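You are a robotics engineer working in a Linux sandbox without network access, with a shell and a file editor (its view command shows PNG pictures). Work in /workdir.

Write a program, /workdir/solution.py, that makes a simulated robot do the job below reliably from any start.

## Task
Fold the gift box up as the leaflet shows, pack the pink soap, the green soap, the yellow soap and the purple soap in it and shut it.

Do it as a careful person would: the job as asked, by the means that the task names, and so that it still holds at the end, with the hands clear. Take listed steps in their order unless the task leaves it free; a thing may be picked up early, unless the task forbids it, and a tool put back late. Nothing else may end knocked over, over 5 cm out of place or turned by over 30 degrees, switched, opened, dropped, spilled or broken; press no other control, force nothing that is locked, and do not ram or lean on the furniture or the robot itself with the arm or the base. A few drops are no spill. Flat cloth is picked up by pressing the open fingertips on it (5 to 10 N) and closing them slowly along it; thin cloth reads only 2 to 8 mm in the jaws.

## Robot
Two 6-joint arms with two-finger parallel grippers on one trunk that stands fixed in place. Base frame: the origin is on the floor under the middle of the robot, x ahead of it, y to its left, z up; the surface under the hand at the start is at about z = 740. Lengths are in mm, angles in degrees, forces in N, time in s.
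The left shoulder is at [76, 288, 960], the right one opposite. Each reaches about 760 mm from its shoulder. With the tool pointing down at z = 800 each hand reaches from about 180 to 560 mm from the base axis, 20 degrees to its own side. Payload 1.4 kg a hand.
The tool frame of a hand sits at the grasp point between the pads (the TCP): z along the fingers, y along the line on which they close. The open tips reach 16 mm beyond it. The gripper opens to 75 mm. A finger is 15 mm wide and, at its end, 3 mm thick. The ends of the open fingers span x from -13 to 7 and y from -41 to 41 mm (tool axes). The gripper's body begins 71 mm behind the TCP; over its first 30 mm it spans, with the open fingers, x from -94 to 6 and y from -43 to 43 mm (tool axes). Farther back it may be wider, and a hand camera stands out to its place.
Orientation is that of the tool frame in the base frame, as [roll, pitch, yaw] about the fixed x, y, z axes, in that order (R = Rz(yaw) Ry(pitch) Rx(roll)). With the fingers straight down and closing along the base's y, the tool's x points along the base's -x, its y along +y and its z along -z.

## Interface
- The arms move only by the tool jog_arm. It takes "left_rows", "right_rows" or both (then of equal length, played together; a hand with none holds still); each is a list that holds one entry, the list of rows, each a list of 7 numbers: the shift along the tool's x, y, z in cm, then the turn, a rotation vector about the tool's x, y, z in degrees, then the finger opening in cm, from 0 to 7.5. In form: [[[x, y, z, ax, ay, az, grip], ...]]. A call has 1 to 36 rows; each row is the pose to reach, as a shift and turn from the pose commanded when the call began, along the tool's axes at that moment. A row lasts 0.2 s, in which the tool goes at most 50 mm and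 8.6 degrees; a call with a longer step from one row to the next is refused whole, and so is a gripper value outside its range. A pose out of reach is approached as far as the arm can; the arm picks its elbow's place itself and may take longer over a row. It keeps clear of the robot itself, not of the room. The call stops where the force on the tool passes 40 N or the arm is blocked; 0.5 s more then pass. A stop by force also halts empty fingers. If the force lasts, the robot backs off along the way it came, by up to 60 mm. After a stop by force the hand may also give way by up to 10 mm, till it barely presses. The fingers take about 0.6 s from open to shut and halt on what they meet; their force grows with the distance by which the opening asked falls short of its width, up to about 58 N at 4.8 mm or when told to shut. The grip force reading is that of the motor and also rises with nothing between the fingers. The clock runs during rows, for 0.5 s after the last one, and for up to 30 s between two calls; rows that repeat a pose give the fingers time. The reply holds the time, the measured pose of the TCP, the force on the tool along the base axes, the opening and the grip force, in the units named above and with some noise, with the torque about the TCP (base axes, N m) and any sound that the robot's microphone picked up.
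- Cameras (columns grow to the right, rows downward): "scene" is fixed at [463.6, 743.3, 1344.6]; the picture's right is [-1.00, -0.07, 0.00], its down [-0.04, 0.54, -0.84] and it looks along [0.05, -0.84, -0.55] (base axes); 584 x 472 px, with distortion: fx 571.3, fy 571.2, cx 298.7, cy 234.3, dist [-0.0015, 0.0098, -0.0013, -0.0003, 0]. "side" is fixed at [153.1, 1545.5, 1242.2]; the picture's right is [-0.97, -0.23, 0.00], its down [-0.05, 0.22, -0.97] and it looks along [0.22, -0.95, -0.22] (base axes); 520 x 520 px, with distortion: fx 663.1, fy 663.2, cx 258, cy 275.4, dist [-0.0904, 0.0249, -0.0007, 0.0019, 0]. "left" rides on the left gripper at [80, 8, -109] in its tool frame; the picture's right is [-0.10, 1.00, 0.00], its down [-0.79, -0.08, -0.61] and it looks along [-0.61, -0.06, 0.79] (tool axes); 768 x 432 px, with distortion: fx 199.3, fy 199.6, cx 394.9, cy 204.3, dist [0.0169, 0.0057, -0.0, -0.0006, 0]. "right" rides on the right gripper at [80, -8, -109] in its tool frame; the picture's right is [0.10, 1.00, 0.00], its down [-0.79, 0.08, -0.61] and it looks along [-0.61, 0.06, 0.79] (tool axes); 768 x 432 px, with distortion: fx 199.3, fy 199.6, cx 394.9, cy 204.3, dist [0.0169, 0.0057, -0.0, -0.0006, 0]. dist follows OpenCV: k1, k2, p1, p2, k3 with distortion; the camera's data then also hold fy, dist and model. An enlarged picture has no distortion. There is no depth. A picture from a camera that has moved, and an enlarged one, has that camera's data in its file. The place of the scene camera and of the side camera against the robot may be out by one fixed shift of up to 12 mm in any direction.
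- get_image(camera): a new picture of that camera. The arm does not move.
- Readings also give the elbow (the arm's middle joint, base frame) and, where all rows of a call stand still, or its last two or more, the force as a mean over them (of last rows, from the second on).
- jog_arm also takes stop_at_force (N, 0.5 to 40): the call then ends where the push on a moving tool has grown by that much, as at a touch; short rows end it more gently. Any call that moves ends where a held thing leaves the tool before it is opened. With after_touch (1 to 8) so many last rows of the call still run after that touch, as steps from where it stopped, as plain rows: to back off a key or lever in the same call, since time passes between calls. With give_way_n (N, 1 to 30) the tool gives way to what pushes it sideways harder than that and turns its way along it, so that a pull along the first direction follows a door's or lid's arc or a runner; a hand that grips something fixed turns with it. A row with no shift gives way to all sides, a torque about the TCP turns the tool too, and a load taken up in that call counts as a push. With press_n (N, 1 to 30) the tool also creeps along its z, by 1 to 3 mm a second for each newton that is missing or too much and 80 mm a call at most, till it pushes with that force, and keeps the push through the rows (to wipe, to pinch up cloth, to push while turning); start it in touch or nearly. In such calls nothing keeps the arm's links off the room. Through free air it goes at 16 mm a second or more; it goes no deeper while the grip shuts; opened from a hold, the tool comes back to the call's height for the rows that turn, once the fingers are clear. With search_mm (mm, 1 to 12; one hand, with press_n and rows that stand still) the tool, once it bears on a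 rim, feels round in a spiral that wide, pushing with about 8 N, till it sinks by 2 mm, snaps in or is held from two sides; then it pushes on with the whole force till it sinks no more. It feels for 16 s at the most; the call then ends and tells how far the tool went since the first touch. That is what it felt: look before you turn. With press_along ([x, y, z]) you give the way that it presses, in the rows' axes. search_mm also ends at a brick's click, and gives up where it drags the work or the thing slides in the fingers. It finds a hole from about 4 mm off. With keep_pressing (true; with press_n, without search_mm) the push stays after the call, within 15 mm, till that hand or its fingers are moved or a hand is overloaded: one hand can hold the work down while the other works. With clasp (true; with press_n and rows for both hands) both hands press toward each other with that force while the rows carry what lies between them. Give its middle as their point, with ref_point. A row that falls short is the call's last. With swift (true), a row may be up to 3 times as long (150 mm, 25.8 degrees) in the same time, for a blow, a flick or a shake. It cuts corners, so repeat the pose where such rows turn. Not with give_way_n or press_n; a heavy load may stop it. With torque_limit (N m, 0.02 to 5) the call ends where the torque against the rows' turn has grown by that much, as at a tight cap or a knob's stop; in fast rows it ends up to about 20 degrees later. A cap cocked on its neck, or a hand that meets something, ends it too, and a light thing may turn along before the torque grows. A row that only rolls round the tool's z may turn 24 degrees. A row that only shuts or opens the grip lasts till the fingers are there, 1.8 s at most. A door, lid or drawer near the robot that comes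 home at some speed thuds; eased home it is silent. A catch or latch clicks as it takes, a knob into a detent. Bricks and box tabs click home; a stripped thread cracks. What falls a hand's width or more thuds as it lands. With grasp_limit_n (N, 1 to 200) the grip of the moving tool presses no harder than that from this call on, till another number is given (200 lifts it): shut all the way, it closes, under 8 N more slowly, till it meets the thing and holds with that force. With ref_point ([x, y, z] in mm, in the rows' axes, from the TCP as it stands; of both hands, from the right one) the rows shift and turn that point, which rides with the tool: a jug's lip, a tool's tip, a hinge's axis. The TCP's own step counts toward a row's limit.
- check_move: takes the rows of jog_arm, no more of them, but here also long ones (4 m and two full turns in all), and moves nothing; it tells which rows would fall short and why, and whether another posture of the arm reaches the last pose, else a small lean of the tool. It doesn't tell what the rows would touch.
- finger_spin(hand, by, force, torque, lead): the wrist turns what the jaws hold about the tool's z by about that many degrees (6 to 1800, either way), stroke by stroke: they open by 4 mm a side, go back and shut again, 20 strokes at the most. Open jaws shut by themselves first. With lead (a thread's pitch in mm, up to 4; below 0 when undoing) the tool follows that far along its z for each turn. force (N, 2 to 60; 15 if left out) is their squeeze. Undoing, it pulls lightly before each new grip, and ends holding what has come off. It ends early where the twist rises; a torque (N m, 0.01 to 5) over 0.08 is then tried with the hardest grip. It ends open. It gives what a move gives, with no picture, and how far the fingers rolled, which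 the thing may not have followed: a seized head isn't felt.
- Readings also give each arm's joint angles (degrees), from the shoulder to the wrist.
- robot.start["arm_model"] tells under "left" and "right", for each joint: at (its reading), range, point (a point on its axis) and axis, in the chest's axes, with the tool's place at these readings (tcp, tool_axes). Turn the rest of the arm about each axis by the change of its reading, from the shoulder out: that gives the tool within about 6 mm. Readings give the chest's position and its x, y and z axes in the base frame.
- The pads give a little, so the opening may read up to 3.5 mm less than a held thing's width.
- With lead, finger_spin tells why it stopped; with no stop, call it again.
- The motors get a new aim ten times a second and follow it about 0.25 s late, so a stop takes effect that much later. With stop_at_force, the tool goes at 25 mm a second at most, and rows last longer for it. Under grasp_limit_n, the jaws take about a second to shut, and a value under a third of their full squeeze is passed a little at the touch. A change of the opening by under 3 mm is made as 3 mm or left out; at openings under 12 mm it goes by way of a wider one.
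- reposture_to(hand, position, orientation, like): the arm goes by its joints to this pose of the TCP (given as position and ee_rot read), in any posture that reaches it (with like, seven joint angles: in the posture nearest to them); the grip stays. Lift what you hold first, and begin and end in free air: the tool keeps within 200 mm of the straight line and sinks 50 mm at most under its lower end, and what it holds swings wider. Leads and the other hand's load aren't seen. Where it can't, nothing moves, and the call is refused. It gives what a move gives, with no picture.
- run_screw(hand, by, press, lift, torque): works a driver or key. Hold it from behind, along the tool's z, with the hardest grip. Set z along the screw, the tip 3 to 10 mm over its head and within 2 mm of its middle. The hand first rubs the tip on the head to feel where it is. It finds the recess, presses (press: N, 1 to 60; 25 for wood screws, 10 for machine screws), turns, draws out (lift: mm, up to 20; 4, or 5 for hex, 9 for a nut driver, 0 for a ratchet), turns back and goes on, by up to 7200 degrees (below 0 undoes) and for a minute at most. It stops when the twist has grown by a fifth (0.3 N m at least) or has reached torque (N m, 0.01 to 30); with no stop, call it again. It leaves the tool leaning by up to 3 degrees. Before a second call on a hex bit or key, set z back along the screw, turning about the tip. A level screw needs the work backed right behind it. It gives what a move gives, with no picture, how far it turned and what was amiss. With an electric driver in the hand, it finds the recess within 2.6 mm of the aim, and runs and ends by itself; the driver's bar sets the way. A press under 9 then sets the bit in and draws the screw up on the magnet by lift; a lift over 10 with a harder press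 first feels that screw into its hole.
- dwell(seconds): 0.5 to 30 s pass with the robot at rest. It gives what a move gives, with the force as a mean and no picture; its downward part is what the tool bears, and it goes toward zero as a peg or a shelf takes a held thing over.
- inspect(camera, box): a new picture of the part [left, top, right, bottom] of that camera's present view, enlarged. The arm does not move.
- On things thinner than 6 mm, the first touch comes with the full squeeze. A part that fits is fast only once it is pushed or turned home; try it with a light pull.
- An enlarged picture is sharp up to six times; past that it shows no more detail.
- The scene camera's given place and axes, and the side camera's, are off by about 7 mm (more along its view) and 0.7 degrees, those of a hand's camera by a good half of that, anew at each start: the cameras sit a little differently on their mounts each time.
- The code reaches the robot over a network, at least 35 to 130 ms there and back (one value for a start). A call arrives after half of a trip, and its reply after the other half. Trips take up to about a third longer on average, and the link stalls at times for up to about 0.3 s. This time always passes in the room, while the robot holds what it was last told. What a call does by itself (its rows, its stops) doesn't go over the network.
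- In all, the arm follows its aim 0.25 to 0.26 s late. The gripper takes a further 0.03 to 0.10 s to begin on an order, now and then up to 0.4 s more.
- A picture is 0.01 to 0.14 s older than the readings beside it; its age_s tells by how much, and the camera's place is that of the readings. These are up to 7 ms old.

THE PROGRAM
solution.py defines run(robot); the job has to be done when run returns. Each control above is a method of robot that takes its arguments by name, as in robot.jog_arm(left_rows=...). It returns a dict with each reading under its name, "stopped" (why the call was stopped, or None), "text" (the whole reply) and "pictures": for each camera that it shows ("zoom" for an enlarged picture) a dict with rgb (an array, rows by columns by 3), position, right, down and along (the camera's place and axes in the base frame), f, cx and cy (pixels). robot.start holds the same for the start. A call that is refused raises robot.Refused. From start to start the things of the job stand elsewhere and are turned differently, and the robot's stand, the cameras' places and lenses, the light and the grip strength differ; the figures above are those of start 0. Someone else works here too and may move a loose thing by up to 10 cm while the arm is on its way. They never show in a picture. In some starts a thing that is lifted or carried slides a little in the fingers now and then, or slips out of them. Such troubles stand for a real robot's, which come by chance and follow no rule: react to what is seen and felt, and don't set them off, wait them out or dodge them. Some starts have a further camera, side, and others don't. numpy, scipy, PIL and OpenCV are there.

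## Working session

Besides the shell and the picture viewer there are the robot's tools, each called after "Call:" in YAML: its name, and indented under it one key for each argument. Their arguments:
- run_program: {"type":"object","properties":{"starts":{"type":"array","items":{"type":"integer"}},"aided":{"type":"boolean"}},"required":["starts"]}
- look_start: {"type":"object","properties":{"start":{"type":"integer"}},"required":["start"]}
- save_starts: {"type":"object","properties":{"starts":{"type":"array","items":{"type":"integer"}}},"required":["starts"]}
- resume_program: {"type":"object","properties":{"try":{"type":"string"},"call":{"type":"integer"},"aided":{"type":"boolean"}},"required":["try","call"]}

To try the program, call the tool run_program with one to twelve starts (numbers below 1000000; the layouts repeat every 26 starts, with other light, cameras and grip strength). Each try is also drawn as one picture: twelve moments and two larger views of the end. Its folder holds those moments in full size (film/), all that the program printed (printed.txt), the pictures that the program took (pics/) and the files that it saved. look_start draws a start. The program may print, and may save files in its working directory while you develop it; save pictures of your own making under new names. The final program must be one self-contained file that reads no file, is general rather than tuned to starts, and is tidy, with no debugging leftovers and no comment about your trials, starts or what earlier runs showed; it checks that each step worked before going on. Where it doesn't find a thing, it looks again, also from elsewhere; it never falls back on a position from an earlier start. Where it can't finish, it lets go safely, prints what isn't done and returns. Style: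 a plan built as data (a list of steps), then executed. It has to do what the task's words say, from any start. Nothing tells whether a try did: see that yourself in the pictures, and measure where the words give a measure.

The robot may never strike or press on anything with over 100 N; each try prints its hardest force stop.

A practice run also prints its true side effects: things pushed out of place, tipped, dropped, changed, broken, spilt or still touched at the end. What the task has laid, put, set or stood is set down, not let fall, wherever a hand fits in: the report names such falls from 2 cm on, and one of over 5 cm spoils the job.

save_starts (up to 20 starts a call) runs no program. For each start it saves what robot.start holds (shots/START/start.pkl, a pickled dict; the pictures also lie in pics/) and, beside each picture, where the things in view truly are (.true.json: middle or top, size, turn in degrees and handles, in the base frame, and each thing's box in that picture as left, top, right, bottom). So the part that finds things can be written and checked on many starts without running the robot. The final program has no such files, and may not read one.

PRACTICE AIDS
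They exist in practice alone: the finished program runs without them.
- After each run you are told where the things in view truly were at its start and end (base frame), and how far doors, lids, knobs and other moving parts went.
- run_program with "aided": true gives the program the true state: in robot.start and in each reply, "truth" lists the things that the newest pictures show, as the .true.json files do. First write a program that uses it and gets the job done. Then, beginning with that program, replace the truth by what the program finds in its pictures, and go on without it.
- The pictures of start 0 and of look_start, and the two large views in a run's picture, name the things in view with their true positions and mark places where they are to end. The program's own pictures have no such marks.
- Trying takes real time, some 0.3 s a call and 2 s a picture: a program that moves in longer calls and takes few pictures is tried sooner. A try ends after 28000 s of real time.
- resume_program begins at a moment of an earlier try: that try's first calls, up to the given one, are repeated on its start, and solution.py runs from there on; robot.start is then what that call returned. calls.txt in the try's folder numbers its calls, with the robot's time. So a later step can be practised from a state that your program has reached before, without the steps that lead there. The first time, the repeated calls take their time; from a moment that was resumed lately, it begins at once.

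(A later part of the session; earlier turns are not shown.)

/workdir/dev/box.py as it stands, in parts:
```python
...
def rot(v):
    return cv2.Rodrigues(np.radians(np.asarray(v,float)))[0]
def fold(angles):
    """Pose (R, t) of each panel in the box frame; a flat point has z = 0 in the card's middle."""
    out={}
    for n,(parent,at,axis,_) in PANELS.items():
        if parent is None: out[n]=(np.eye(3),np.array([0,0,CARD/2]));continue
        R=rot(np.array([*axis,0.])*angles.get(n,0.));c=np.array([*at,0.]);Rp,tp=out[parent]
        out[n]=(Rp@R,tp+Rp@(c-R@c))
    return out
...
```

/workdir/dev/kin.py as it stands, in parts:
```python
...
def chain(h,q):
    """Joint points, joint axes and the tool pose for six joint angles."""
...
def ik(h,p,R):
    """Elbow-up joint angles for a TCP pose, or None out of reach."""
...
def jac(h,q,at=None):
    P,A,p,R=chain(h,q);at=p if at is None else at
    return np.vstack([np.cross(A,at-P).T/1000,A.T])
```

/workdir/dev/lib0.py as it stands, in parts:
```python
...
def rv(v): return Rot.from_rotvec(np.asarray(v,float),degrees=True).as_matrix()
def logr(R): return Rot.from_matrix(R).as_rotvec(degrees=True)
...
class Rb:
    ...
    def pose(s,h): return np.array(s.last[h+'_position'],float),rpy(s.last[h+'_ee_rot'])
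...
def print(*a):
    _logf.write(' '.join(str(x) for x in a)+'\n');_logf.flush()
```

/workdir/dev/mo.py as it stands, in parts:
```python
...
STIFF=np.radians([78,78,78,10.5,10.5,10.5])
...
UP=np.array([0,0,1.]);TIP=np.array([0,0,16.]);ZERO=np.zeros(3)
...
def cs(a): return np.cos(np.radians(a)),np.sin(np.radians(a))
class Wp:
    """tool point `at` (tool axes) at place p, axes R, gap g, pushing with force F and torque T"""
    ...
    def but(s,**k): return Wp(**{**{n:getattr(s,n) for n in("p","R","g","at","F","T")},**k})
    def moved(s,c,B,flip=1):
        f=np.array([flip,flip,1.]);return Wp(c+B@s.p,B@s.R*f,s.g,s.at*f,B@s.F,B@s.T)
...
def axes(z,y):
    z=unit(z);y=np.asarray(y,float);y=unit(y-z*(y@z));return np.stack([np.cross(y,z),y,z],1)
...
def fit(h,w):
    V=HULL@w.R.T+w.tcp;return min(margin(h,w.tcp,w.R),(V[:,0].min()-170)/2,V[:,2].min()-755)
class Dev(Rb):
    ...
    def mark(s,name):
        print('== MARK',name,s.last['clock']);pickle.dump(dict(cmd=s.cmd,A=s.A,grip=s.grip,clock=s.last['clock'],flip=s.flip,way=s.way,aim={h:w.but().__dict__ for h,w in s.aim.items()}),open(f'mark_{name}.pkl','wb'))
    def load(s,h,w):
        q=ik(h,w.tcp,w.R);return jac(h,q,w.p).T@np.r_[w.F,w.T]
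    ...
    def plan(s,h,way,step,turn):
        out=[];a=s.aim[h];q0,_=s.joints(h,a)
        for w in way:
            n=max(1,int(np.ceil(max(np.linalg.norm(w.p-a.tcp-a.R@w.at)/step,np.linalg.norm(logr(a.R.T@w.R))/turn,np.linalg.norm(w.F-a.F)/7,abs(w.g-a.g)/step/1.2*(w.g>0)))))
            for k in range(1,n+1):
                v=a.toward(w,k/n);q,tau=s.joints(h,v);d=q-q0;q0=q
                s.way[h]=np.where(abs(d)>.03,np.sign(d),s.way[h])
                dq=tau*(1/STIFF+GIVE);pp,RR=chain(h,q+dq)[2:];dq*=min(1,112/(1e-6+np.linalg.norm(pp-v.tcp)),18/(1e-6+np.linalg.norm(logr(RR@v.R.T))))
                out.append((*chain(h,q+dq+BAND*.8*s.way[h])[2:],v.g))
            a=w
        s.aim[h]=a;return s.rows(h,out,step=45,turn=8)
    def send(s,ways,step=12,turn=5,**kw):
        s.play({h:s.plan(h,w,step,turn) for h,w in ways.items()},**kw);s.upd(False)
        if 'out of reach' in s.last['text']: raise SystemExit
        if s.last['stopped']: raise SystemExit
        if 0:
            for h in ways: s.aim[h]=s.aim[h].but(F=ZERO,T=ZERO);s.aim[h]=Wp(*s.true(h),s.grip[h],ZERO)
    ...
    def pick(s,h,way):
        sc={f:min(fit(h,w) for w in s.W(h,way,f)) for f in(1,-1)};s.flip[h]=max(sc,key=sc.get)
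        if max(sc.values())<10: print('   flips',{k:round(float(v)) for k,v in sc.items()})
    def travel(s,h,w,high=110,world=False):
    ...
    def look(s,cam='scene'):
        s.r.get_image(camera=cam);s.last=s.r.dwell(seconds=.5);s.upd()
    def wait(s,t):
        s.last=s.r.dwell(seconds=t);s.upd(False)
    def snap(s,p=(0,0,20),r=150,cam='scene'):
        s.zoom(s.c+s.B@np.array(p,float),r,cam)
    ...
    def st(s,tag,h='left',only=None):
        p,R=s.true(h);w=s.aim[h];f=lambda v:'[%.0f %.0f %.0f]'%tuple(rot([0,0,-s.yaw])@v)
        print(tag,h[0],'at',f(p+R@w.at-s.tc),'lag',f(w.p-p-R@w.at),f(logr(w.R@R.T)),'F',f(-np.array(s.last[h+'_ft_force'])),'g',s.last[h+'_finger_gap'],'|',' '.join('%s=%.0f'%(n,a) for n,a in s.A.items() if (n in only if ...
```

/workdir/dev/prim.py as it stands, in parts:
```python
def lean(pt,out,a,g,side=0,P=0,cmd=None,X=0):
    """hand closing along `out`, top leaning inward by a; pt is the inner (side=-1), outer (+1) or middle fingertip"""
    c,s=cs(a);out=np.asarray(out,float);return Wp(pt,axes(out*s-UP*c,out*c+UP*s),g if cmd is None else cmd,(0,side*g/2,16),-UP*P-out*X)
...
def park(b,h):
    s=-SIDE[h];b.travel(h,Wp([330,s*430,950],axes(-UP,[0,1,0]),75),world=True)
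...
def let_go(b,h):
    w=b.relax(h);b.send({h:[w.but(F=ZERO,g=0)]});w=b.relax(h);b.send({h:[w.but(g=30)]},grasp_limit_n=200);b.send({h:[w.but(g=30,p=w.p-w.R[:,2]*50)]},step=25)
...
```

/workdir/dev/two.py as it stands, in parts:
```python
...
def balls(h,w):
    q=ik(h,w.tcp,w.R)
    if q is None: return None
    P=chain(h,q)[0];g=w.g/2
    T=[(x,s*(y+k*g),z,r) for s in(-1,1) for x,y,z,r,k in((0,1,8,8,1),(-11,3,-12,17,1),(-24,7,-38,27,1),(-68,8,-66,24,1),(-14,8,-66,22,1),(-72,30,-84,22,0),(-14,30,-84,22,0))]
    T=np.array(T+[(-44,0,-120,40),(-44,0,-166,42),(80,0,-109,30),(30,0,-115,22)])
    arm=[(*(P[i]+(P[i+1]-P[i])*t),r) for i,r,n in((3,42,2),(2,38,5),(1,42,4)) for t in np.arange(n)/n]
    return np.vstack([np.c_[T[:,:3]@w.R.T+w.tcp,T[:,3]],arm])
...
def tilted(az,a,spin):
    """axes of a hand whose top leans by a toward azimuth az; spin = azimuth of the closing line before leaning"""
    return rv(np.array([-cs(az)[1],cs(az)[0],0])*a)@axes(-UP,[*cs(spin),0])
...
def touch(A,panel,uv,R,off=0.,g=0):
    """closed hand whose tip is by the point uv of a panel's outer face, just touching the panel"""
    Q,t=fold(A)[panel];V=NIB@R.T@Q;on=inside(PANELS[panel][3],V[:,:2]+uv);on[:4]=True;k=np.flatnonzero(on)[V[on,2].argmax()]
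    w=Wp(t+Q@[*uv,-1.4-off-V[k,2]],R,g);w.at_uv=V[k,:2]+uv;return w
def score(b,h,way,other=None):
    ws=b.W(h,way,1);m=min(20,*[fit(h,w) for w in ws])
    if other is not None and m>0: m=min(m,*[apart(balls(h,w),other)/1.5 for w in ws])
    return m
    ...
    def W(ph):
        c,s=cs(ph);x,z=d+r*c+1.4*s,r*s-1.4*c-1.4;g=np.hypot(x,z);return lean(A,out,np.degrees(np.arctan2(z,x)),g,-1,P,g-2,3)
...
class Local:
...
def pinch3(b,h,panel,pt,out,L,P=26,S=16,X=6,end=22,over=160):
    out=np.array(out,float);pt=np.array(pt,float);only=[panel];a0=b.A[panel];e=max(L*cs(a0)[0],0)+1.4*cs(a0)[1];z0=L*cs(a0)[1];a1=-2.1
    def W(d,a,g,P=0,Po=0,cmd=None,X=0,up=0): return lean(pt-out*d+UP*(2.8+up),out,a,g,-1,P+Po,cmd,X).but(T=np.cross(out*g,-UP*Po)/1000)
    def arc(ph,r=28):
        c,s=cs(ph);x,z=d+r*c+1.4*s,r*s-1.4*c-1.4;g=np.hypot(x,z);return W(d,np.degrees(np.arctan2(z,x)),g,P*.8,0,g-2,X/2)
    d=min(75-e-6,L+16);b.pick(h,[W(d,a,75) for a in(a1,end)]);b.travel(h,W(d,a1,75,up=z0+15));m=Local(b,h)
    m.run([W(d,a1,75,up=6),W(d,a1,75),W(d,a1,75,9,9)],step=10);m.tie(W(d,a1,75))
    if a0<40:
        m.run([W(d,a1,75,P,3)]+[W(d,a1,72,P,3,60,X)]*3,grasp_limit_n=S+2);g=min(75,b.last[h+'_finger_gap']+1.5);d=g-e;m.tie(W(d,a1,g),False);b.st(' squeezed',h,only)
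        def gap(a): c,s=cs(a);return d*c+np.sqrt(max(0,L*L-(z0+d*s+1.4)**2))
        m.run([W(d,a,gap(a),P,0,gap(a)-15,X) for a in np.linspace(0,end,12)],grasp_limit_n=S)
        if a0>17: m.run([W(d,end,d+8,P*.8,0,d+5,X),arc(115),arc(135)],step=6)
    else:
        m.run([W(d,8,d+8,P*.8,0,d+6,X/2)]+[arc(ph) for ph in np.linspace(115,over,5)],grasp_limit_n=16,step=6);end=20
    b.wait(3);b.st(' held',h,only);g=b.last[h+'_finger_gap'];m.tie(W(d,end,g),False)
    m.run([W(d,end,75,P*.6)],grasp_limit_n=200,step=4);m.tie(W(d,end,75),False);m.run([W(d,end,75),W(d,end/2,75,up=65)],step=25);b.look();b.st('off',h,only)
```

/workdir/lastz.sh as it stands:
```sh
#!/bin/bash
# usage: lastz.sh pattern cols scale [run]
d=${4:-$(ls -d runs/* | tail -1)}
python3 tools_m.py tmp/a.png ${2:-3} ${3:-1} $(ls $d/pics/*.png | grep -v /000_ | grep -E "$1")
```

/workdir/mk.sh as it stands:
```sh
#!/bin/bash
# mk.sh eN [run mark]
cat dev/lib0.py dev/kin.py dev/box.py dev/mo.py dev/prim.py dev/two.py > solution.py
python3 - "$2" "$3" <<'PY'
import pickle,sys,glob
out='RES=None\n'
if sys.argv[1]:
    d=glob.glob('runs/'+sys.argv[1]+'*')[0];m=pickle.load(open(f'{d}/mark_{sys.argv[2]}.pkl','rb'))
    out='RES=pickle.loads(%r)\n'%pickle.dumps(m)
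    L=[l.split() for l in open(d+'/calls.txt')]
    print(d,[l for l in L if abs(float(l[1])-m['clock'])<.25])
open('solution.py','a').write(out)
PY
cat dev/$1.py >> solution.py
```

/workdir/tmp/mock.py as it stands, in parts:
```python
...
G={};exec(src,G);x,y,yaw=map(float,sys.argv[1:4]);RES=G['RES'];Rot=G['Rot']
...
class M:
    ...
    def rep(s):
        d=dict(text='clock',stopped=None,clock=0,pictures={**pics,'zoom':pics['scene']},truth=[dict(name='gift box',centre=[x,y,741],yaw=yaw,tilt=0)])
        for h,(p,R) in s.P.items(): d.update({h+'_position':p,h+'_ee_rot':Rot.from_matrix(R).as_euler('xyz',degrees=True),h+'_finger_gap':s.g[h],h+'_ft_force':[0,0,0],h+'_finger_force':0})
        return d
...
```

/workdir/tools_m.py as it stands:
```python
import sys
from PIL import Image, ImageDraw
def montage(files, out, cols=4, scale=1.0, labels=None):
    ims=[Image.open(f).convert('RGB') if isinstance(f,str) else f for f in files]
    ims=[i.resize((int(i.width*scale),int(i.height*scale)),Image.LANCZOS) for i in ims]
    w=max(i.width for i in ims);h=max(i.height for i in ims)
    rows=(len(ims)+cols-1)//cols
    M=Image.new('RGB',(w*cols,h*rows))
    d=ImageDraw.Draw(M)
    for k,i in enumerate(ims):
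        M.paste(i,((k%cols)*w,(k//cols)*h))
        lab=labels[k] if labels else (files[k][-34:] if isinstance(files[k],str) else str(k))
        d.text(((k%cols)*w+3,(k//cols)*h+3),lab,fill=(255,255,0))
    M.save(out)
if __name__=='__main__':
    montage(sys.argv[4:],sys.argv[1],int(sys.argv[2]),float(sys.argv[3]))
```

```bash
cd /workdir
sed -i 's/dq\*=min(1,112\//dq*=min(1,CAP[0]\//; s/,18\/(1e-6/,CAP[1]\/(1e-6/' dev/mo.py; echo 'CAP=[112,18]' >> dev/mo.py
cat > dev/e9.py <<'E'
def run(robot):
    b=Dev(robot);h='left';CAP[:]=[400,60];b.flip[h]=1
    for p,a,az,Fs in(((560,330,740),12,180,(15,20,24,27,30,33,36)),((330,330,743),38,180,(10,14,17,20,23,26,29,32)),((400,330,743),35,90,(10,14,17,20,23,26,29,32))):
        w=Wp(p,tilted(az,a,90),0);b.travel(h,w.but(p=w.p+UP*30),world=True)
        try:
            for F in Fs:
                b.send({h:[w.but(F=-UP*F)]});p,R=b.pose(h);c,C=b.cmd[h];print(F,np.linalg.norm(p-c).round(),np.linalg.norm(logr(R@C.T)).round(1),ik(h,c,C)-ik(h,p,R),b.last[h+'_ft_force'],b.last[h+'_wrist_torque'])
        except SystemExit: b.aim[h]=w
        b.send({h:[w,w.but(p=w.p+UP*40)]})
E
./mk.sh e9 046 pressed; python3 tmp/mock.py 406 147 -1 | tail -1
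```

```text
runs/046_start22 [['227', '410.5', 's', 'dwell']]Traceback (most recent call last):
  File "/workdir/tmp/mock.py", line 19, in <module>
    try: G['run'](M())
         ~~~~~~~~^^^^^
  File "<string>", line 493, in run
KeyError: 'left_wrist_torque'
```

Call:
resume_program:
  try: "046_start22"
  call: 227

```text
start 22: the program crashed; ended at 412 s after 2 calls; force stops 0; side effects: rounds tray was pushed out of place; picture: runs/052_start22/film.png
truly, at the start (base frame, mm): gift box middle [401.0, 130.0, 741.0], turned -90.0 degrees; soap middle [421.0, -88.0, 754.0], turned 79.0 degrees; gift box inside top [403.0, 130.0, 743.0], turned -90.0 degrees; soap middle [488.0, -101.0, 754.0], turned 119.0 degrees; soap middle [554.0, -113.0, 754.0], turned 159.0 degrees; soap middle [621.0, -126.0, 754.0], turned -161.0 degrees; gift box front wall middle [316.0, 130.0, 741.0], turned to -0.0 degrees (shut 90.0, open 0.0); gift box left front ear middle [314.0, 241.0, 741.0], turned to -0.0 degrees (shut 90.0, open 0.0); gift box left side middle [402.0, 241.0, 741.0], turned to -0.0 degrees (shut 90.0, open 0.0); gift box wall top middle [288.0, 130.0, 741.0], turned to -0.0 degrees (shut 90.0, open 0.0); gift box inner wall middle [261.0, 130.0, 741.0], turned to -0.0 degrees (shut 90.0, open 0.0); gift box back wall middle [487.0, 130.0, 741.0], turned to -0.0 degrees (shut 90.0, open 0.0); gift box left back ear middle [487.0, 240.0, 741.0], turned to 0.0 degrees (shut 90.0, open 0.0); gift box right front ear middle [314.0, 20.0, 741.0], turned to -0.0 degrees (shut 90.0, open 0.0); gift box right side middle [401.0, 19.0, 741.0], turned to -0.0 degrees (shut 90.0, open 0.0); soap tray middle [521.0, -107.0, 745.0], turned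 -101.0 degrees
truly, at the end (base frame, mm): gift box middle [406.0, 147.0, 742.0], turned -1.0 degrees; soap middle [499.0, -79.0, 754.0], turned 67.0 degrees; gift box inside top [406.0, 149.0, 743.0], turned -1.0 degrees; soap middle [562.0, -105.0, 754.0], turned 107.0 degrees; soap middle [624.0, -131.0, 754.0], turned 147.0 degrees; soap middle [687.0, -157.0, 754.0], turned -173.0 degrees; gift box wall top middle [405.0, 89.0, 790.0], turned to 90.4 degrees (shut 90.0, open 0.0); gift box inner wall middle [405.0, 92.0, 766.0], turned to 88.7 degrees (shut 90.0, open 0.0); gift box front wall middle [404.0, 85.0, 766.0], turned to 89.4 degrees (shut 90.0, open 0.0); gift box right front ear middle [462.0, 87.0, 766.0], turned to 89.6 degrees (shut 90.0, open 0.0); gift box right side middle [493.0, 145.0, 766.0], turned to 89.3 degrees (shut 90.0, open 0.0); gift box left side middle [319.0, 149.0, 766.0], turned to 89.3 degrees (shut 90.0, open 0.0); gift box right back ear middle [467.0, 206.0, 766.0], turned to 84.9 degrees (shut 90.0, open 0.0); gift box left back ear middle [347.0, 210.0, 766.0], turned to 82.0 degrees (shut 90.0, open 0.0); gift box back wall middle [408.0, 233.0, 742.0], turned to 0.1 degrees (shut 90.0, open 0.0); gift box lid middle [410.0, 313.0, 742.0], turned to -0.1 degrees (shut 90.0, open 0.0)
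truly, parts that move: gift box front wall turns from 90 (shut) to 0 (open) degrees: -0 at the start, -0 to 89.4 on the way, 89.4 at the end; gift box left front ear turns from 90 (shut) to 0 (open) degrees: -0 at the start, -0 to -0 on the way, -0 at the end; gift box left side turns from 90 (shut) to 0 (open) degrees: -0 at the start, -0 to 89.3 on the way, 89.3 at the end; gift box wall top turns from 90 (shut) to 0 (open) degrees: -0 at the start, -0 to 90.4 on the way, 90.4 at the end; gift box inner wall turns from 90 (shut) to 0 (open) degrees: -0 at the start, -0 to 88.7 on the way, 88.7 at the end; gift box back wall turns from 90 (shut) to 0 (open) degrees: -0 at the start, -0 to 0.1 on the way, 0.1 at the end; gift box left back ear turns from 90 (shut) to 0 (open) degrees: 0 at the start, 0 to 82 on the way, 82 at the end; gift box right front ear turns from 90 (shut) to 0 (open) degrees: -0 at the start, -0 to 89.6 on the way, 89.6 at the end
Traceback (most recent call last):
  File "solution.py", line 488, in run
    b=Dev(robot);h='left';CAP[:]=[400,60];b.flip[h]=1
  File "solution.py", line 244, in __init__
    s.look()
    ~~~~~~^^
  File "solution.py", line 295, in look
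    s.r.get_image(camera=cam);s.last=s.r.dwell(seconds=.5);s.upd()
                                                           ~~~~~^^
  File "solution.py", line 301, in upd
    for t in s.last['truth']:
             ~~~~~~^^^^^^^^^
KeyError: 'truth'
```

```bash
cd /workdir; d=$(ls -d runs/* | tail -1); cat $d/log.txt; cat $d/printed.txt | tail -5
```

```text
                                                           ~~~~~^^
  File "solution.py", line 301, in upd
    for t in s.last['truth']:
             ~~~~~~^^^^^^^^^
KeyError: 'truth'
```

Call:
resume_program:
  try: "046_start22"
  call: 227
  aided: true

```text
start 22: the program ran to its end; ended at 427 s after 10 calls; force stops 0; side effects: rounds tray was pushed out of place; picture: runs/053_start22/film.png
truly, at the start (base frame, mm): gift box middle [401.0, 130.0, 741.0], turned -90.0 degrees; soap middle [421.0, -88.0, 754.0], turned 79.0 degrees; gift box inside top [403.0, 130.0, 743.0], turned -90.0 degrees; soap middle [488.0, -101.0, 754.0], turned 119.0 degrees; soap middle [554.0, -113.0, 754.0], turned 159.0 degrees; soap middle [621.0, -126.0, 754.0], turned -161.0 degrees; gift box front wall middle [316.0, 130.0, 741.0], turned to -0.0 degrees (shut 90.0, open 0.0); gift box left front ear middle [314.0, 241.0, 741.0], turned to -0.0 degrees (shut 90.0, open 0.0); gift box left side middle [402.0, 241.0, 741.0], turned to -0.0 degrees (shut 90.0, open 0.0); gift box wall top middle [288.0, 130.0, 741.0], turned to -0.0 degrees (shut 90.0, open 0.0); gift box inner wall middle [261.0, 130.0, 741.0], turned to -0.0 degrees (shut 90.0, open 0.0); gift box back wall middle [487.0, 130.0, 741.0], turned to -0.0 degrees (shut 90.0, open 0.0); gift box left back ear middle [487.0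, 240.0, 741.0], turned to 0.0 degrees (shut 90.0, open 0.0); gift box right front ear middle [314.0, 20.0, 741.0], turned to -0.0 degrees (shut 90.0, open 0.0); gift box right side middle [401.0, 19.0, 741.0], turned to -0.0 degrees (shut 90.0, open 0.0); soap tray middle [521.0, -107.0, 745.0], turned -101.0 degrees
truly, at the end (base frame, mm): gift box middle [406.0, 147.0, 742.0], turned -1.0 degrees; soap middle [499.0, -79.0, 754.0], turned 67.0 degrees; gift box inside top [406.0, 149.0, 743.0], turned -1.0 degrees; soap middle [562.0, -105.0, 754.0], turned 107.0 degrees; soap middle [624.0, -131.0, 754.0], turned 147.0 degrees; soap middle [687.0, -157.0, 754.0], turned -173.0 degrees; gift box left lid wing middle [310.0, 318.0, 742.0], turned to 0.3 degrees (shut 90.0, open 0.0); gift box lid middle [410.0, 313.0, 742.0], turned to -0.1 degrees (shut 90.0, open 0.0); gift box left back ear middle [347.0, 210.0, 766.0], turned to 82.0 degrees (shut 90.0, open 0.0); gift box lid flap middle [412.0, 389.0, 742.0], turned to 0.0 degrees (shut 90.0, open 0.0); gift box back wall middle [408.0, 233.0, 742.0], turned to 0.1 degrees (shut 90.0, open 0.0); gift box left side middle [319.0, 149.0, 766.0], turned to 89.3 degrees (shut 90.0, open 0.0); gift box right back ear middle [467.0, 206.0, 766.0], turned to 84.9 degrees (shut 90.0, open 0.0); gift box right lid wing middle [509.0, 314.0, 742.0], turned to 0.3 degrees (shut 90.0, open 0.0); gift box wall top middle [405.0, 89.0, 790.0], turned to 90.4 degrees (shut 90.0, open 0.0); gift box inner wall middle [405.0, 92.0, 766.0], turned to 88.7 degrees (shut 90.0, open 0.0)
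truly, parts that move: gift box front wall turns from 90 (shut) to 0 (open) degrees: -0 at the start, -0 to 89.4 on the way, 89.4 at the end; gift box left front ear turns from 90 (shut) to 0 (open) degrees: -0 at the start, -0 to -0 on the way, -0 at the end; gift box left side turns from 90 (shut) to 0 (open) degrees: -0 at the start, -0 to 89.3 on the way, 89.3 at the end; gift box wall top turns from 90 (shut) to 0 (open) degrees: -0 at the start, -0 to 90.4 on the way, 90.4 at the end; gift box inner wall turns from 90 (shut) to 0 (open) degrees: -0 at the start, -0 to 88.7 on the way, 88.7 at the end; gift box back wall turns from 90 (shut) to 0 (open) degrees: -0 at the start, -0 to 0.1 on the way, 0.1 at the end; gift box left back ear turns from 90 (shut) to 0 (open) degrees: 0 at the start, 0 to 82 on the way, 82 at the end; gift box right front ear turns from 90 (shut) to 0 (open) degrees: -0 at the start, -0 to 89.6 on the way, 89.6 at the end
```

```bash
cd /workdir; d=$(ls -d runs/* | tail -1); cat $d/log.txt; cat $d/printed.txt | tail -5
```

```text
15 67.0 7.0 [-0.2  6.   2.7 -1.6  0.1 -0.1] [2.3, -0.7, 19.6] [0.02, 0.25, -0.03]
20 89.0 9.8 [-0.1  7.5  4.  -1.7  0.1 -0. ] [-2.3, -0.2, 23.5] [0.05, 0.2, 0.04]
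24 104.0 12.1 [-0.1  9.   4.2 -1.1 -0.  -0. ] [1.2, -0.4, 28.3] [0.02, 0.22, 0.05]
27 112.0 13.4 [-0.4  9.6  4.6 -0.8 -0.  -0.2] [-1.8, -0.4, 27.8] [0.0, 0.09, -0.18]
TEXT stops so far: 1
TEXT stopped in row 1 (left hand): the arm was blocked (hand on something outside); the commanded pose is now the measured one
STOP stopped in row 1 (left hand): the arm was blocked (hand on something outside); the commanded pose is now the measured one
TEXT stops so far: 1
TEXT left hand out of reach, approached as far as the arm can: row 14 (row 14: the arm would meet the robot's body; short by 26.0 mm and 0.0 degrees)
TEXT stops so far: 1
STOP None
```

```bash
cd /workdir; sed -i 's/^CAP=.*/CAP=[112,23]/' dev/mo.py; sed -i "s/h+'_finger_force':0/h+'_finger_force':0,h+'_wrist_torque':0/" tmp/mock.py; python3 - <<'E'
s=open('dev/two.py').read()
s=s.replace("if a0>17: m.run([W(d,end,d+8,P*.8,0,d+5,X),arc(115),arc(135)],step=6)","if a0>14: g=(d+4)/cs(end)[0];m.run([W(d,end,g,P,0,g-2,X)],step=4)")
s=s.replace("b.pick(h,[W(d,a,75) for a in(a1,end)]);b.travel(h,W(d,a1,75,up=z0+15))","b.pick2(h,[W(d,a,75,P,0,None,X) for a in(a1,end)]);b.travel(h,W(d,a1,75,up=z0+15))")
s+='''
def pick2(s,h,way):
    def lag(w): q=ik(h,w.tcp,w.R);return np.linalg.norm(chain(h,q+s.load(h,w)*(1/STIFF+GIVE))[2]-w.tcp)
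    sc={f:min(min(fit(h,w),15) for w in s.W(h,way,f)) for f in(1,-1)};lg={f:max(lag(w) for w in s.W(h,way,f)) if sc[f]>0 else 999 for f in sc};s.flip[h]=max(sc,key=lambda f:sc[f]-max(lg[f],90)/3);print('   flips',sc,lg)
Dev.pick2=pick2
def wall_grip(t,g,back=0,F=ZERO): z=np.array([cs(t)[1],0,-cs(t)[0]]);return Wp(np.array([0,-58.3,20])-z*back,axes(z,[0,1,0]),g,TIP,F)
def back_up(b,h,o):
    only=['back','lid','flap','bear+','bear-']
    _,b.flip[o],t=max((min(20,*[fit(o,w) for w in b.W(o,[wall_grip(t,0,k) for k in(0,50)],f)])-.2*abs(t),f,t) for f in(1,-1) for t in range(-30,31,10));print('wall',_,b.flip[o],t)
    b.travel(o,wall_grip(t,35,50));b.run(o,[wall_grip(t,35)]);b.run(o,[wall_grip(t,0)]*4,grasp_limit_n=45);G=wall_grip(t,0);oth=balls(o,b.aim[o]);b.st('took',o,only)
    def ways(t,f):
        Rr=lambda l:tilted(90,l,90+f*90)@rv([0,t,0])
        def T(bk,ld,s,l,F): A=dict(back=bk,lid=ld);return touch(A,'lid',(0,109.6+s),Rr(l)).but(F=F*fold(A)['lid'][0][:,2])
        w=T(10,5,95,40,0);low=[w.but(p=[0,250,10]),w.but(p=[0,206,10]),w.but(p=[0,203,16],F=[0,-1,1])]
        return low,[T(*v) for v in((14,9,92,40,1.5),(24,12,88,40,1.5),(36,15,82,40,2),(50,18,76,40,2),(64,23,70,38,2.5),(78,29,64,35,3),(91,36,60,30,3.5))]
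    m=max((score(b,h,sum(ways(t,f),[]),oth)-.2*abs(t),t,f) for t in range(-30,31,10) for f in(0,2));print('back',m);low,up=ways(*m[1:]);b.flip[h]=1
    Q=rv([14,0,0]);c=np.array([0,-63,0.]);b.run(o,[G.moved(c-Q@c+UP*3,Q)]);b.st('tipped',o,only);b.snap((0,100,40),170)
    b.travel(h,low[0].but(p=low[0].p+UP*70));b.run(h,low[:2]);b.send({o:b.W(o,[G,G.but(F=-UP*10)]),h:b.W(h,low[2:])},step=8);b.st('down',h,only)
    b.run(h,up[:3],step=8);b.st('half',h,only);b.snap((0,100,40),170);b.run(h,up[3:],step=8);b.wait(3);b.st('up',h,only);b.snap((0,60,60),170)
    b.run(h,[up[-2].but(F=ZERO),up[-3].but(F=ZERO),up[-3].but(F=ZERO,p=up[-3].p+[0,50,20])],step=10);let_go(b,o);b.look();b.st('off',h,only);b.snap((0,60,60),170)
'''
open('dev/two.py','w').write(s)
E
cat > dev/e9.py <<'E'
def run(robot):
    b=Dev(robot);h='left'
    for n,pt,out,k in(('flap',(0,222.6,0),(0,1,0),1.1),('wing+',(81.9,180,0),(1,0,0),.85),('wing-',(-81.9,180,0),(-1,0,0),.85)):
        for i in range(5):
            if b.A[n]>=93: break
            pinch3(b,h,n,pt,out,40.3,26*k,15*k,5*k,over=170)
    b.look();b.mark('wings');b.snap((0,60,20),200)
    back_up(b,h,'right');b.mark('back')
E
./mk.sh e9 046 pressed; python3 tmp/mock.py 406 147 -1 | tail -6
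```

```text
runs/046_start22 [['227', '410.5', 's', 'dwell']]
   flips {1: 15, -1: 15} {1: np.float64(64.29407193644073), -1: np.float64(62.1212759083632)}
== MARK wings 0
wall 16.0 1 20
back (18.0, -10, 0)
== MARK back 0
```

Call:
resume_program:
  try: "046_start22"
  call: 227
  aided: true

```text
start 22: the program ran to its end; ended at 523 s after 52 calls; force stops 0; side effects: rounds tray was pushed out of place; picture: runs/054_start22/film.png
truly, at the start (base frame, mm): gift box middle [401.0, 130.0, 741.0], turned -90.0 degrees; soap middle [421.0, -88.0, 754.0], turned 79.0 degrees; gift box inside top [403.0, 130.0, 743.0], turned -90.0 degrees; soap middle [488.0, -101.0, 754.0], turned 119.0 degrees; soap middle [554.0, -113.0, 754.0], turned 159.0 degrees; soap middle [621.0, -126.0, 754.0], turned -161.0 degrees; gift box front wall middle [316.0, 130.0, 741.0], turned to -0.0 degrees (shut 90.0, open 0.0); gift box left front ear middle [314.0, 241.0, 741.0], turned to -0.0 degrees (shut 90.0, open 0.0); gift box left side middle [402.0, 241.0, 741.0], turned to -0.0 degrees (shut 90.0, open 0.0); gift box wall top middle [288.0, 130.0, 741.0], turned to -0.0 degrees (shut 90.0, open 0.0); gift box inner wall middle [261.0, 130.0, 741.0], turned to -0.0 degrees (shut 90.0, open 0.0); gift box back wall middle [487.0, 130.0, 741.0], turned to -0.0 degrees (shut 90.0, open 0.0); gift box left back ear middle [487.0, 240.0, 741.0], turned to 0.0 degrees (shut 90.0, open 0.0); gift box right front ear middle [314.0, 20.0, 741.0], turned to -0.0 degrees (shut 90.0, open 0.0); gift box right side middle [401.0, 19.0, 741.0], turned to -0.0 degrees (shut 90.0, open 0.0); soap tray middle [521.0, -107.0, 745.0], turned -101.0 degrees
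truly, at the end (base frame, mm): gift box middle [397.0, 144.0, 742.0], turned 3.0 degrees; soap middle [499.0, -79.0, 754.0], turned 67.0 degrees; gift box inside top [397.0, 146.0, 743.0], turned 3.0 degrees; soap middle [562.0, -105.0, 754.0], turned 107.0 degrees; soap middle [624.0, -131.0, 754.0], turned 147.0 degrees; soap middle [687.0, -157.0, 754.0], turned -173.0 degrees; gift box right lid wing middle [487.0, 317.0, 749.0], turned to 26.4 degrees (shut 90.0, open 0.0); gift box lid middle [390.0, 310.0, 742.0], turned to 0.0 degrees (shut 90.0, open 0.0); gift box lid flap middle [387.0, 368.0, 761.0], turned to 86.1 degrees (shut 90.0, open 0.0); gift box right back ear middle [454.0, 207.0, 766.0], turned to 84.8 degrees (shut 90.0, open 0.0); gift box back wall middle [393.0, 230.0, 742.0], turned to -0.0 degrees (shut 90.0, open 0.0); gift box right side middle [484.0, 148.0, 766.0], turned to 89.2 degrees (shut 90.0, open 0.0); gift box left back ear middle [334.0, 203.0, 766.0], turned to 81.7 degrees (shut 90.0, open 0.0); gift box left lid wing middle [290.0, 308.0, 742.0], turned to 0.3 degrees (shut 90.0, open 0.0); gift box right front ear middle [458.0, 88.0, 766.0], turned to 89.6 degrees (shut 90.0, open 0.0); gift box inner wall middle [400.0, 89.0, 766.0], turned to 88.7 degrees (shut 90.0, open 0.0)
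truly, parts that move: gift box front wall turns from 90 (shut) to 0 (open) degrees: -0 at the start, -0 to 89.4 on the way, 89.4 at the end; gift box left front ear turns from 90 (shut) to 0 (open) degrees: -0 at the start, -0 to -0 on the way, -0 at the end; gift box left side turns from 90 (shut) to 0 (open) degrees: -0 at the start, -0 to 89.3 on the way, 89.2 at the end; gift box wall top turns from 90 (shut) to 0 (open) degrees: -0 at the start, -0 to 90.4 on the way, 90.4 at the end; gift box inner wall turns from 90 (shut) to 0 (open) degrees: -0 at the start, -0 to 88.7 on the way, 88.7 at the end; gift box back wall turns from 90 (shut) to 0 (open) degrees: -0 at the start, -0.1 to 0.1 on the way, -0 at the end; gift box left back ear turns from 90 (shut) to 0 (open) degrees: 0 at the start, 0 to 82 on the way, 81.7 at the end; gift box right front ear turns from 90 (shut) to 0 (open) degrees: -0 at the start, -0 to 89.6 on the way, 89.6 at the end
```

```bash
cd /workdir; d=$(ls -d runs/* | tail -1); cat $d/log.txt | sed 's/np.float64//g' | cut -c1-150| grep -v '^ squeezed'; cat $d/printed.txt | tail -5; ./lastz.sh zoom 3 0.6
```

```text
   flips {1: 15, -1: (-59.25853037711934)} {1: (83.9480382109061), -1: 999}
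 held l at [-5 193 2] lag [-1 -1 -1] [-0 -0 1] F [1 -6 -30] g 66.8 | flap=45 | 406 147 -1 
off l at [-1 196 69] lag [-1 -1 0] [-0 0 -0] F [0 0 1] g 75.0 | flap=22 | 406 147 -1 
   flips {1: 15, -1: (-59.73228879623676)} {1: (83.64342796127636), -1: 999}
 held l at [-5 189 2] lag [-1 -0 -1] [1 -0 -0] F [-0 -8 -30] g 41.8 | flap=100 | 406 147 -1 
off l at [1 190 68] lag [-3 1 1] [0 0 -0] F [-0 0 1] g 74.8 | flap=56 | 406 147 -1 
   flips {1: 15, -1: (-61.3961588904144)} {1: (81.98719404435128), -1: 999}
 held l at [-2 175 3] lag [0 2 -0] [-1 0 0] F [-1 -1 -24] g 15.6 | flap=172 | 406 148 -1 
off l at [0 177 67] lag [-2 -0 1] [0 0 0] F [-0 0 0] g 74.8 | flap=100 | 406 148 -1 
   flips {1: 15, -1: 15} {1: (153.93290046620416), -1: (147.1154794398891)}
 held l at [55 183 2] lag [-4 -2 -0] [-1 1 0] F [-4 1 -17] g 49.8 | wing+=12 | 406 148 -1 
off l at [61 180 70] lag [-1 -0 -2] [0 1 0] F [1 0 0] g 75.0 | wing+=12 | 406 148 -1 
   flips {1: 15, -1: 15} {1: (153.80592090721316), -1: (146.97444392590106)}
 held l at [67 180 1] lag [-6 -2 -0] [-1 2 -0] F [-4 1 -15] g 45.0 | wing+=41 | 403 146 1 
off l at [73 177 71] lag [-1 1 -3] [0 0 0] F [2 1 -1] g 74.8 | wing+=20 | 403 146 1 
   flips {1: 15, -1: 15} {1: (150.16217427531427), -1: (145.97486597429574)}
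TEXT stops so far: 1
TEXT stopped in row 3 (left hand): the arm was blocked (hand on something outside); the commanded pose is now the measured one
STOP stopped in row 3 (left hand): the arm was blocked (hand on something outside); the commanded pose is now the measured one
Traceback (most recent call last):
  File "/workdir/tools_m.py", line 16, in <module>
    montage(sys.argv[4:],sys.argv[1],int(sys.argv[2]),float(sys.argv[3]))
    ~~~~~~~^^^^^^^^^^^^^^^^^^^^^^^^^^^^^^^^^^^^^^^^^^^^^^^^^^^^^^^^^^^^^^
  File "/workdir/tools_m.py", line 6, in montage
    w=max(i.width for i in ims);h=max(i.height for i in ims)
ValueError: max() iterable argument is empty
```

```bash
cd /workdir; cat tmp/pre.py; cat > tmp/lagmap.py <<'E'
exec(open('/workdir/tmp/pre.py').read())
for f in('mo','prim'): exec(open(f'/workdir/dev/{f}.py').read())
def lag(h,w):
    q=ik(h,w.tcp,w.R);tau=jac(h,q,w.p).T@np.r_[w.F,w.T];return np.linalg.norm(chain(h,q+tau*(1/STIFF+GIVE))[2]-w.tcp)
for end,X in((22,4),(15,4),(22,0)):
  print('end',end,'X',X,'   dirs',list(range(0,181,30)))
  for r in range(200,581,40):
    row=[]
    for az in range(0,181,30):
        best=999
        for f in(1,-1):
            ws=[lean(np.array([60+r,300,743.]),[*cs(az),0],a,70,-1,22,None,X).moved(ZERO,np.eye(3),f) for a in(-2,end)]
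            if min(fit('left',w) for w in ws)>3: best=min(best,max(lag('left',w) for w in ws))
        row.append(int(best))
    print(r,row)
E
python3 tmp/lagmap.py; cat log.txt 2>/dev/null | tail -36
```

```text
exec(open('/workdir/dev/lib0.py').read().split('_logf=')[0])
for f in('kin','box','flatfit'): exec(open(f'/workdir/dev/{f}.py').read())
import sys;sys.path.insert(0,'/workdir')
from tools_m import montage
from PIL import Image
end 22 X 4    dirs [0, 30, 60, 90, 120, 150, 180]
200 [999, 999, 999, 999, 999, 999, 999]
240 [115, 83, 53, 42, 51, 62, 63]
280 [122, 92, 62, 48, 53, 62, 62]
320 [130, 101, 71, 55, 57, 64, 63]
360 [139, 110, 81, 64, 63, 67, 67]
400 [148, 120, 91, 74, 71, 74, 72]
440 [157, 131, 102, 85, 81, 83, 81]
480 [168, 999, 999, 98, 999, 999, 999]
520 [999, 999, 999, 999, 999, 999, 999]
560 [999, 999, 999, 999, 999, 999, 999]
end 15 X 4    dirs [0, 30, 60, 90, 120, 150, 180]
200 [90, 65, 999, 999, 999, 999, 999]
240 [97, 72, 48, 34, 37, 44, 44]
280 [104, 80, 56, 40, 39, 44, 44]
320 [112, 89, 64, 48, 45, 47, 46]
360 [120, 98, 74, 58, 52, 52, 51]
400 [129, 107, 84, 68, 61, 60, 59]
440 [138, 118, 96, 80, 72, 69, 70]
480 [148, 999, 999, 92, 999, 999, 81]
520 [999, 999, 999, 999, 999, 999, 999]
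560 [999, 999, 999, 999, 999, 999, 999]
end 22 X 0    dirs [0, 30, 60, 90, 120, 150, 180]
200 [999, 999, 999, 999, 999, 999, 999]
240 [75, 54, 36, 30, 33, 43, 60]
280 [83, 62, 44, 36, 38, 50, 67]
320 [92, 71, 53, 44, 46, 58, 74]
360 [101, 81, 63, 54, 55, 67, 82]
400 [111, 91, 74, 64, 65, 76, 90]
440 [122, 103, 85, 76, 76, 86, 99]
480 [133, 999, 999, 88, 999, 999, 999]
520 [999, 999, 999, 999, 999, 999, 999]
560 [999, 999, 999, 999, 999, 999, 999]
```

```bash
cd /workdir; sed -i 's/^CAP=.*/CAP=[105,23]/' dev/mo.py; cat >> dev/two.py <<'E'
def carry(b,o,goal):
    c,B=np.r_[goal[:2],740],rot([0,0,goal[2]])
    _,b.flip[o],t=max((min(20,*[fit(o,w) for w in b.W(o,[wall_grip(t,0,k) for k in(0,50)],f)+[wall_grip(t,0,k).moved(c,B,f) for k in(0,50)]])-.2*abs(t),f,t) for f in(1,-1) for t in range(-30,31,10));print('carry',_,b.flip[o],t)
    b.travel(o,wall_grip(t,35,50));b.run(o,[wall_grip(t,35)]);b.run(o,[wall_grip(t,0)]*4,grasp_limit_n=45)
    b.send({o:[wall_grip(t,0).moved(c,B,b.flip[o])]});let_go(b,o);b.look();b.st('moved',o)
E
cat > dev/e9.py <<'E'
def run(robot):
    b=Dev(robot);h='left'
    for n,pt,out,k in(('flap',(0,222.6,0),(0,1,0),1.1),('wing+',(81.9,180,0),(1,0,0),.85),('wing-',(-81.9,180,0),(-1,0,0),.85)):
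        if n=='wing+': park(b,h);carry(b,'left',(440,110,48))
        if n=='wing-': carry(b,'left',(420,130,0))
        for i in range(5):
            if b.A[n]>=93: break
            pinch3(b,h,n,pt,out,40.3,26*k,15*k,5*k,over=170)
    b.look();b.mark('wings');b.snap((0,60,20),200)
    back_up(b,h,'right');b.mark('back')
E
./mk.sh e9 046 pressed; python3 tmp/mock.py 406 147 -1 | grep -v flips | tail -6
```

```text
runs/046_start22 [['227', '410.5', 's', 'dwell']]
carry 20.0 1 0
== MARK wings 0
wall 16.0 1 20
back (18.0, -10, 0)
== MARK back 0
```

Call:
resume_program:
  try: "046_start22"
  call: 227
  aided: true

```text
start 22: the program ran to its end; ended at 709 s after 146 calls; force stops 0; side effects: rounds tray was pushed out of place; gift box lid is still touched; picture: runs/055_start22/film.png
truly, at the start (base frame, mm): gift box middle [401.0, 130.0, 741.0], turned -90.0 degrees; soap middle [421.0, -88.0, 754.0], turned 79.0 degrees; gift box inside top [403.0, 130.0, 743.0], turned -90.0 degrees; soap middle [488.0, -101.0, 754.0], turned 119.0 degrees; soap middle [554.0, -113.0, 754.0], turned 159.0 degrees; soap middle [621.0, -126.0, 754.0], turned -161.0 degrees; gift box front wall middle [316.0, 130.0, 741.0], turned to -0.0 degrees (shut 90.0, open 0.0); gift box left front ear middle [314.0, 241.0, 741.0], turned to -0.0 degrees (shut 90.0, open 0.0); gift box left side middle [402.0, 241.0, 741.0], turned to -0.0 degrees (shut 90.0, open 0.0); gift box wall top middle [288.0, 130.0, 741.0], turned to -0.0 degrees (shut 90.0, open 0.0); gift box inner wall middle [261.0, 130.0, 741.0], turned to -0.0 degrees (shut 90.0, open 0.0); gift box back wall middle [487.0, 130.0, 741.0], turned to -0.0 degrees (shut 90.0, open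 0.0); gift box left back ear middle [487.0, 240.0, 741.0], turned to 0.0 degrees (shut 90.0, open 0.0); gift box right front ear middle [314.0, 20.0, 741.0], turned to -0.0 degrees (shut 90.0, open 0.0); gift box right side middle [401.0, 19.0, 741.0], turned to -0.0 degrees (shut 90.0, open 0.0); soap tray middle [521.0, -107.0, 745.0], turned -101.0 degrees
truly, at the end (base frame, mm): gift box middle [429.0, 123.0, 742.0], turned -4.0 degrees; soap middle [499.0, -79.0, 754.0], turned 67.0 degrees; gift box inside top [429.0, 124.0, 743.0], turned -4.0 degrees; soap middle [562.0, -105.0, 754.0], turned 107.0 degrees; soap middle [624.0, -131.0, 754.0], turned 147.0 degrees; soap middle [687.0, -157.0, 754.0], turned -173.0 degrees; gift box lid flap middle [438.0, 247.0, 892.0], turned to 80.6 degrees (shut 90.0, open 0.0); gift box wall top middle [425.0, 64.0, 790.0], turned to 86.8 degrees (shut 90.0, open 0.0); gift box inner wall middle [425.0, 68.0, 766.0], turned to 92.4 degrees (shut 90.0, open 0.0); gift box front wall middle [425.0, 61.0, 766.0], turned to 89.4 degrees (shut 90.0, open 0.0); gift box lid middle [437.0, 238.0, 830.0], turned to 12.0 degrees (shut 90.0, open 0.0); gift box left front ear middle [368.0, 68.0, 766.0], turned to 89.6 degrees (shut 90.0, open 0.0); gift box right front ear middle [483.0, 60.0, 766.0], turned to 89.6 degrees (shut 90.0, open 0.0); gift box right lid wing middle [516.0, 218.0, 840.0], turned to 96.7 degrees (shut 90.0, open 0.0); gift box left lid wing middle [357.0, 229.0, 840.0], turned to 98.8 degrees (shut 90.0, open 0.0); gift box left side middle [342.0, 129.0, 766.0], turned to 89.1 degrees (shut 90.0, open 0.0)
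truly, parts that move: gift box front wall turns from 90 (shut) to 0 (open) degrees: -0 at the start, -0 to 90.5 on the way, 89.4 at the end; gift box left front ear turns from 90 (shut) to 0 (open) degrees: -0 at the start, -0 to 89.6 on the way, 89.6 at the end; gift box left side turns from 90 (shut) to 0 (open) degrees: -0 at the start, -0 to 89.3 on the way, 89.1 at the end; gift box wall top turns from 90 (shut) to 0 (open) degrees: -0 at the start, -0 to 90.6 on the way, 86.8 at the end; gift box inner wall turns from 90 (shut) to 0 (open) degrees: -0 at the start, -0 to 92.6 on the way, 92.4 at the end; gift box back wall turns from 90 (shut) to 0 (open) degrees: -0 at the start, -1.7 to 90.6 on the way, 90.6 at the end; gift box left back ear turns from 90 (shut) to 0 (open) degrees: 0 at the start, 0 to 82 on the way, 81.6 at the end; gift box right front ear turns from 90 (shut) to 0 (open) degrees: -0 at the start, -0 to 90 on the way, 89.6 at the end
```

```bash
cd /workdir; d=$(ls -d runs/* | tail -1); cat $d/log.txt | sed 's/np.float64//g' | cut -c1-150| grep -v '^ squeezed' | grep -v flips | tail -n +7; cat $d/printed.txt | tail -5; ./lastz.sh zoom 3 0.6
```

```text
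carry 19.52702434055186 1 0
moved l at [-0 -54 68] lag [0 -0 1] [-0 -0 -0] F [1 -0 -0] g 30.0 | front=89 top=89 inner=90 flap=100 side+=89 side-=89 fear+=90 fear-=90 bear+=85 bea
 held l at [52 180 2] lag [-3 3 0] [1 1 0] F [-5 -0 -21] g 58.8 | wing+=41 | 445 104 47 
off l at [56 179 69] lag [1 1 -0] [0 -0 0] F [0 -0 1] g 74.8 | wing+=19 | 445 104 47 
 held l at [67 180 4] lag [-14 3 -2] [0 3 -1] F [-8 -0 -21] g 43.6 | wing+=60 | 445 101 48 
off l at [69 180 69] lag [0 -0 0] [0 0 -0] F [0 0 2] g 74.6 | wing+=32 | 445 101 48 
 held l at [44 182 2] lag [0 1 0] [0 -0 -0] F [-5 1 -25] g 33.8 | wing+=108 | 446 102 48 
off l at [45 179 69] lag [2 1 -0] [0 0 -0] F [0 1 1] g 75.0 | wing+=61 | 446 102 48 
 held l at [32 181 3] lag [-1 2 -1] [0 1 0] F [0 1 -19] g 20.6 | wing+=169 | 446 103 48 
off l at [33 180 70] lag [-0 1 -1] [-0 -0 -0] F [1 -1 2] g 74.6 | wing+=97 | 446 103 48 
carry 18.0 1 10
moved l at [-13 -59 65] lag [-0 2 0] [0 0 -0] F [-1 0 1] g 29.6 | front=89 top=88 inner=91 flap=100 side+=89 side-=89 fear+=90 fear-=90 bear+=85 bear-
 held l at [-68 178 2] lag [8 -1 1] [-1 -2 0] F [6 -0 -21] g 52.8 | wing-=36 | 423 129 -1 
off l at [-73 179 66] lag [2 1 2] [0 -0 -0] F [-3 -0 1] g 74.8 | wing-=17 | 423 128 -1 
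 held l at [-86 179 5] lag [17 -1 -3] [-1 -4 0] F [8 3 -23] g 38.2 | wing-=55 | 429 125 -4 
off l at [-83 180 69] lag [0 0 0] [-0 -0 0] F [-2 -1 -1] g 75.0 | wing-=30 | 429 125 -4 
 held l at [-55 178 4] lag [5 3 -2] [1 -1 -1] F [5 0 -23] g 31.2 | wing-=122 | 428 126 -4 
off l at [-54 177 65] lag [2 2 3] [0 -0 0] F [-2 -0 0] g 75.0 | wing-=69 | 428 126 -4 
 held l at [-35 179 3] lag [4 1 -0] [0 -1 -0] F [1 -0 -17] g 23.2 | wing-=171 | 428 126 -4 
off l at [-36 179 65] lag [1 -0 2] [0 -0 -0] F [-3 0 0] g 75.0 | wing-=99 | 428 126 -4 
== MARK wings 669.1
wall 16.0 1 20
took r at [1 -61 20] lag [-0 -0 -0] [-0 0 -0] F [1 1 0] g 8.8 | back=-0 lid=0 flap=80 bear+=84 bear-=82 | 428 129 -4 
back (18.0, -10, 0)
tipped r at [0 -62 21] lag [1 2 2] [0 0 -0] F [-5 -6 2] g 8.8 | back=-2 lid=-1 flap=80 bear+=84 bear-=82 | 426 123 -4 13
down l at [-2 202 17] lag [1 4 -1] [1 -1 0] F [-1 -3 1] g 0.0 | back=-2 lid=10 flap=81 bear+=84 bear-=82 | 429 123 -4 
half l at [-1 158 88] lag [0 4 -1] [1 -0 0] F [1 -2 -0] g 0.0 | back=-2 lid=22 flap=81 bear+=84 bear-=82 | 429 123 -4 
up l at [-3 41 99] lag [1 -11 1] [-1 -1 -1] F [-1 -8 -5] g 0.0 | back=91 lid=26 flap=73 bear+=84 bear-=82 | 429 123 -4 
off l at [-1 144 132] lag [-0 -1 2] [-0 -0 0] F [2 1 -0] g 0.0 | back=91 lid=12 flap=81 bear+=84 bear-=82 | 429 123 -4 
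== MARK back 709.0
```

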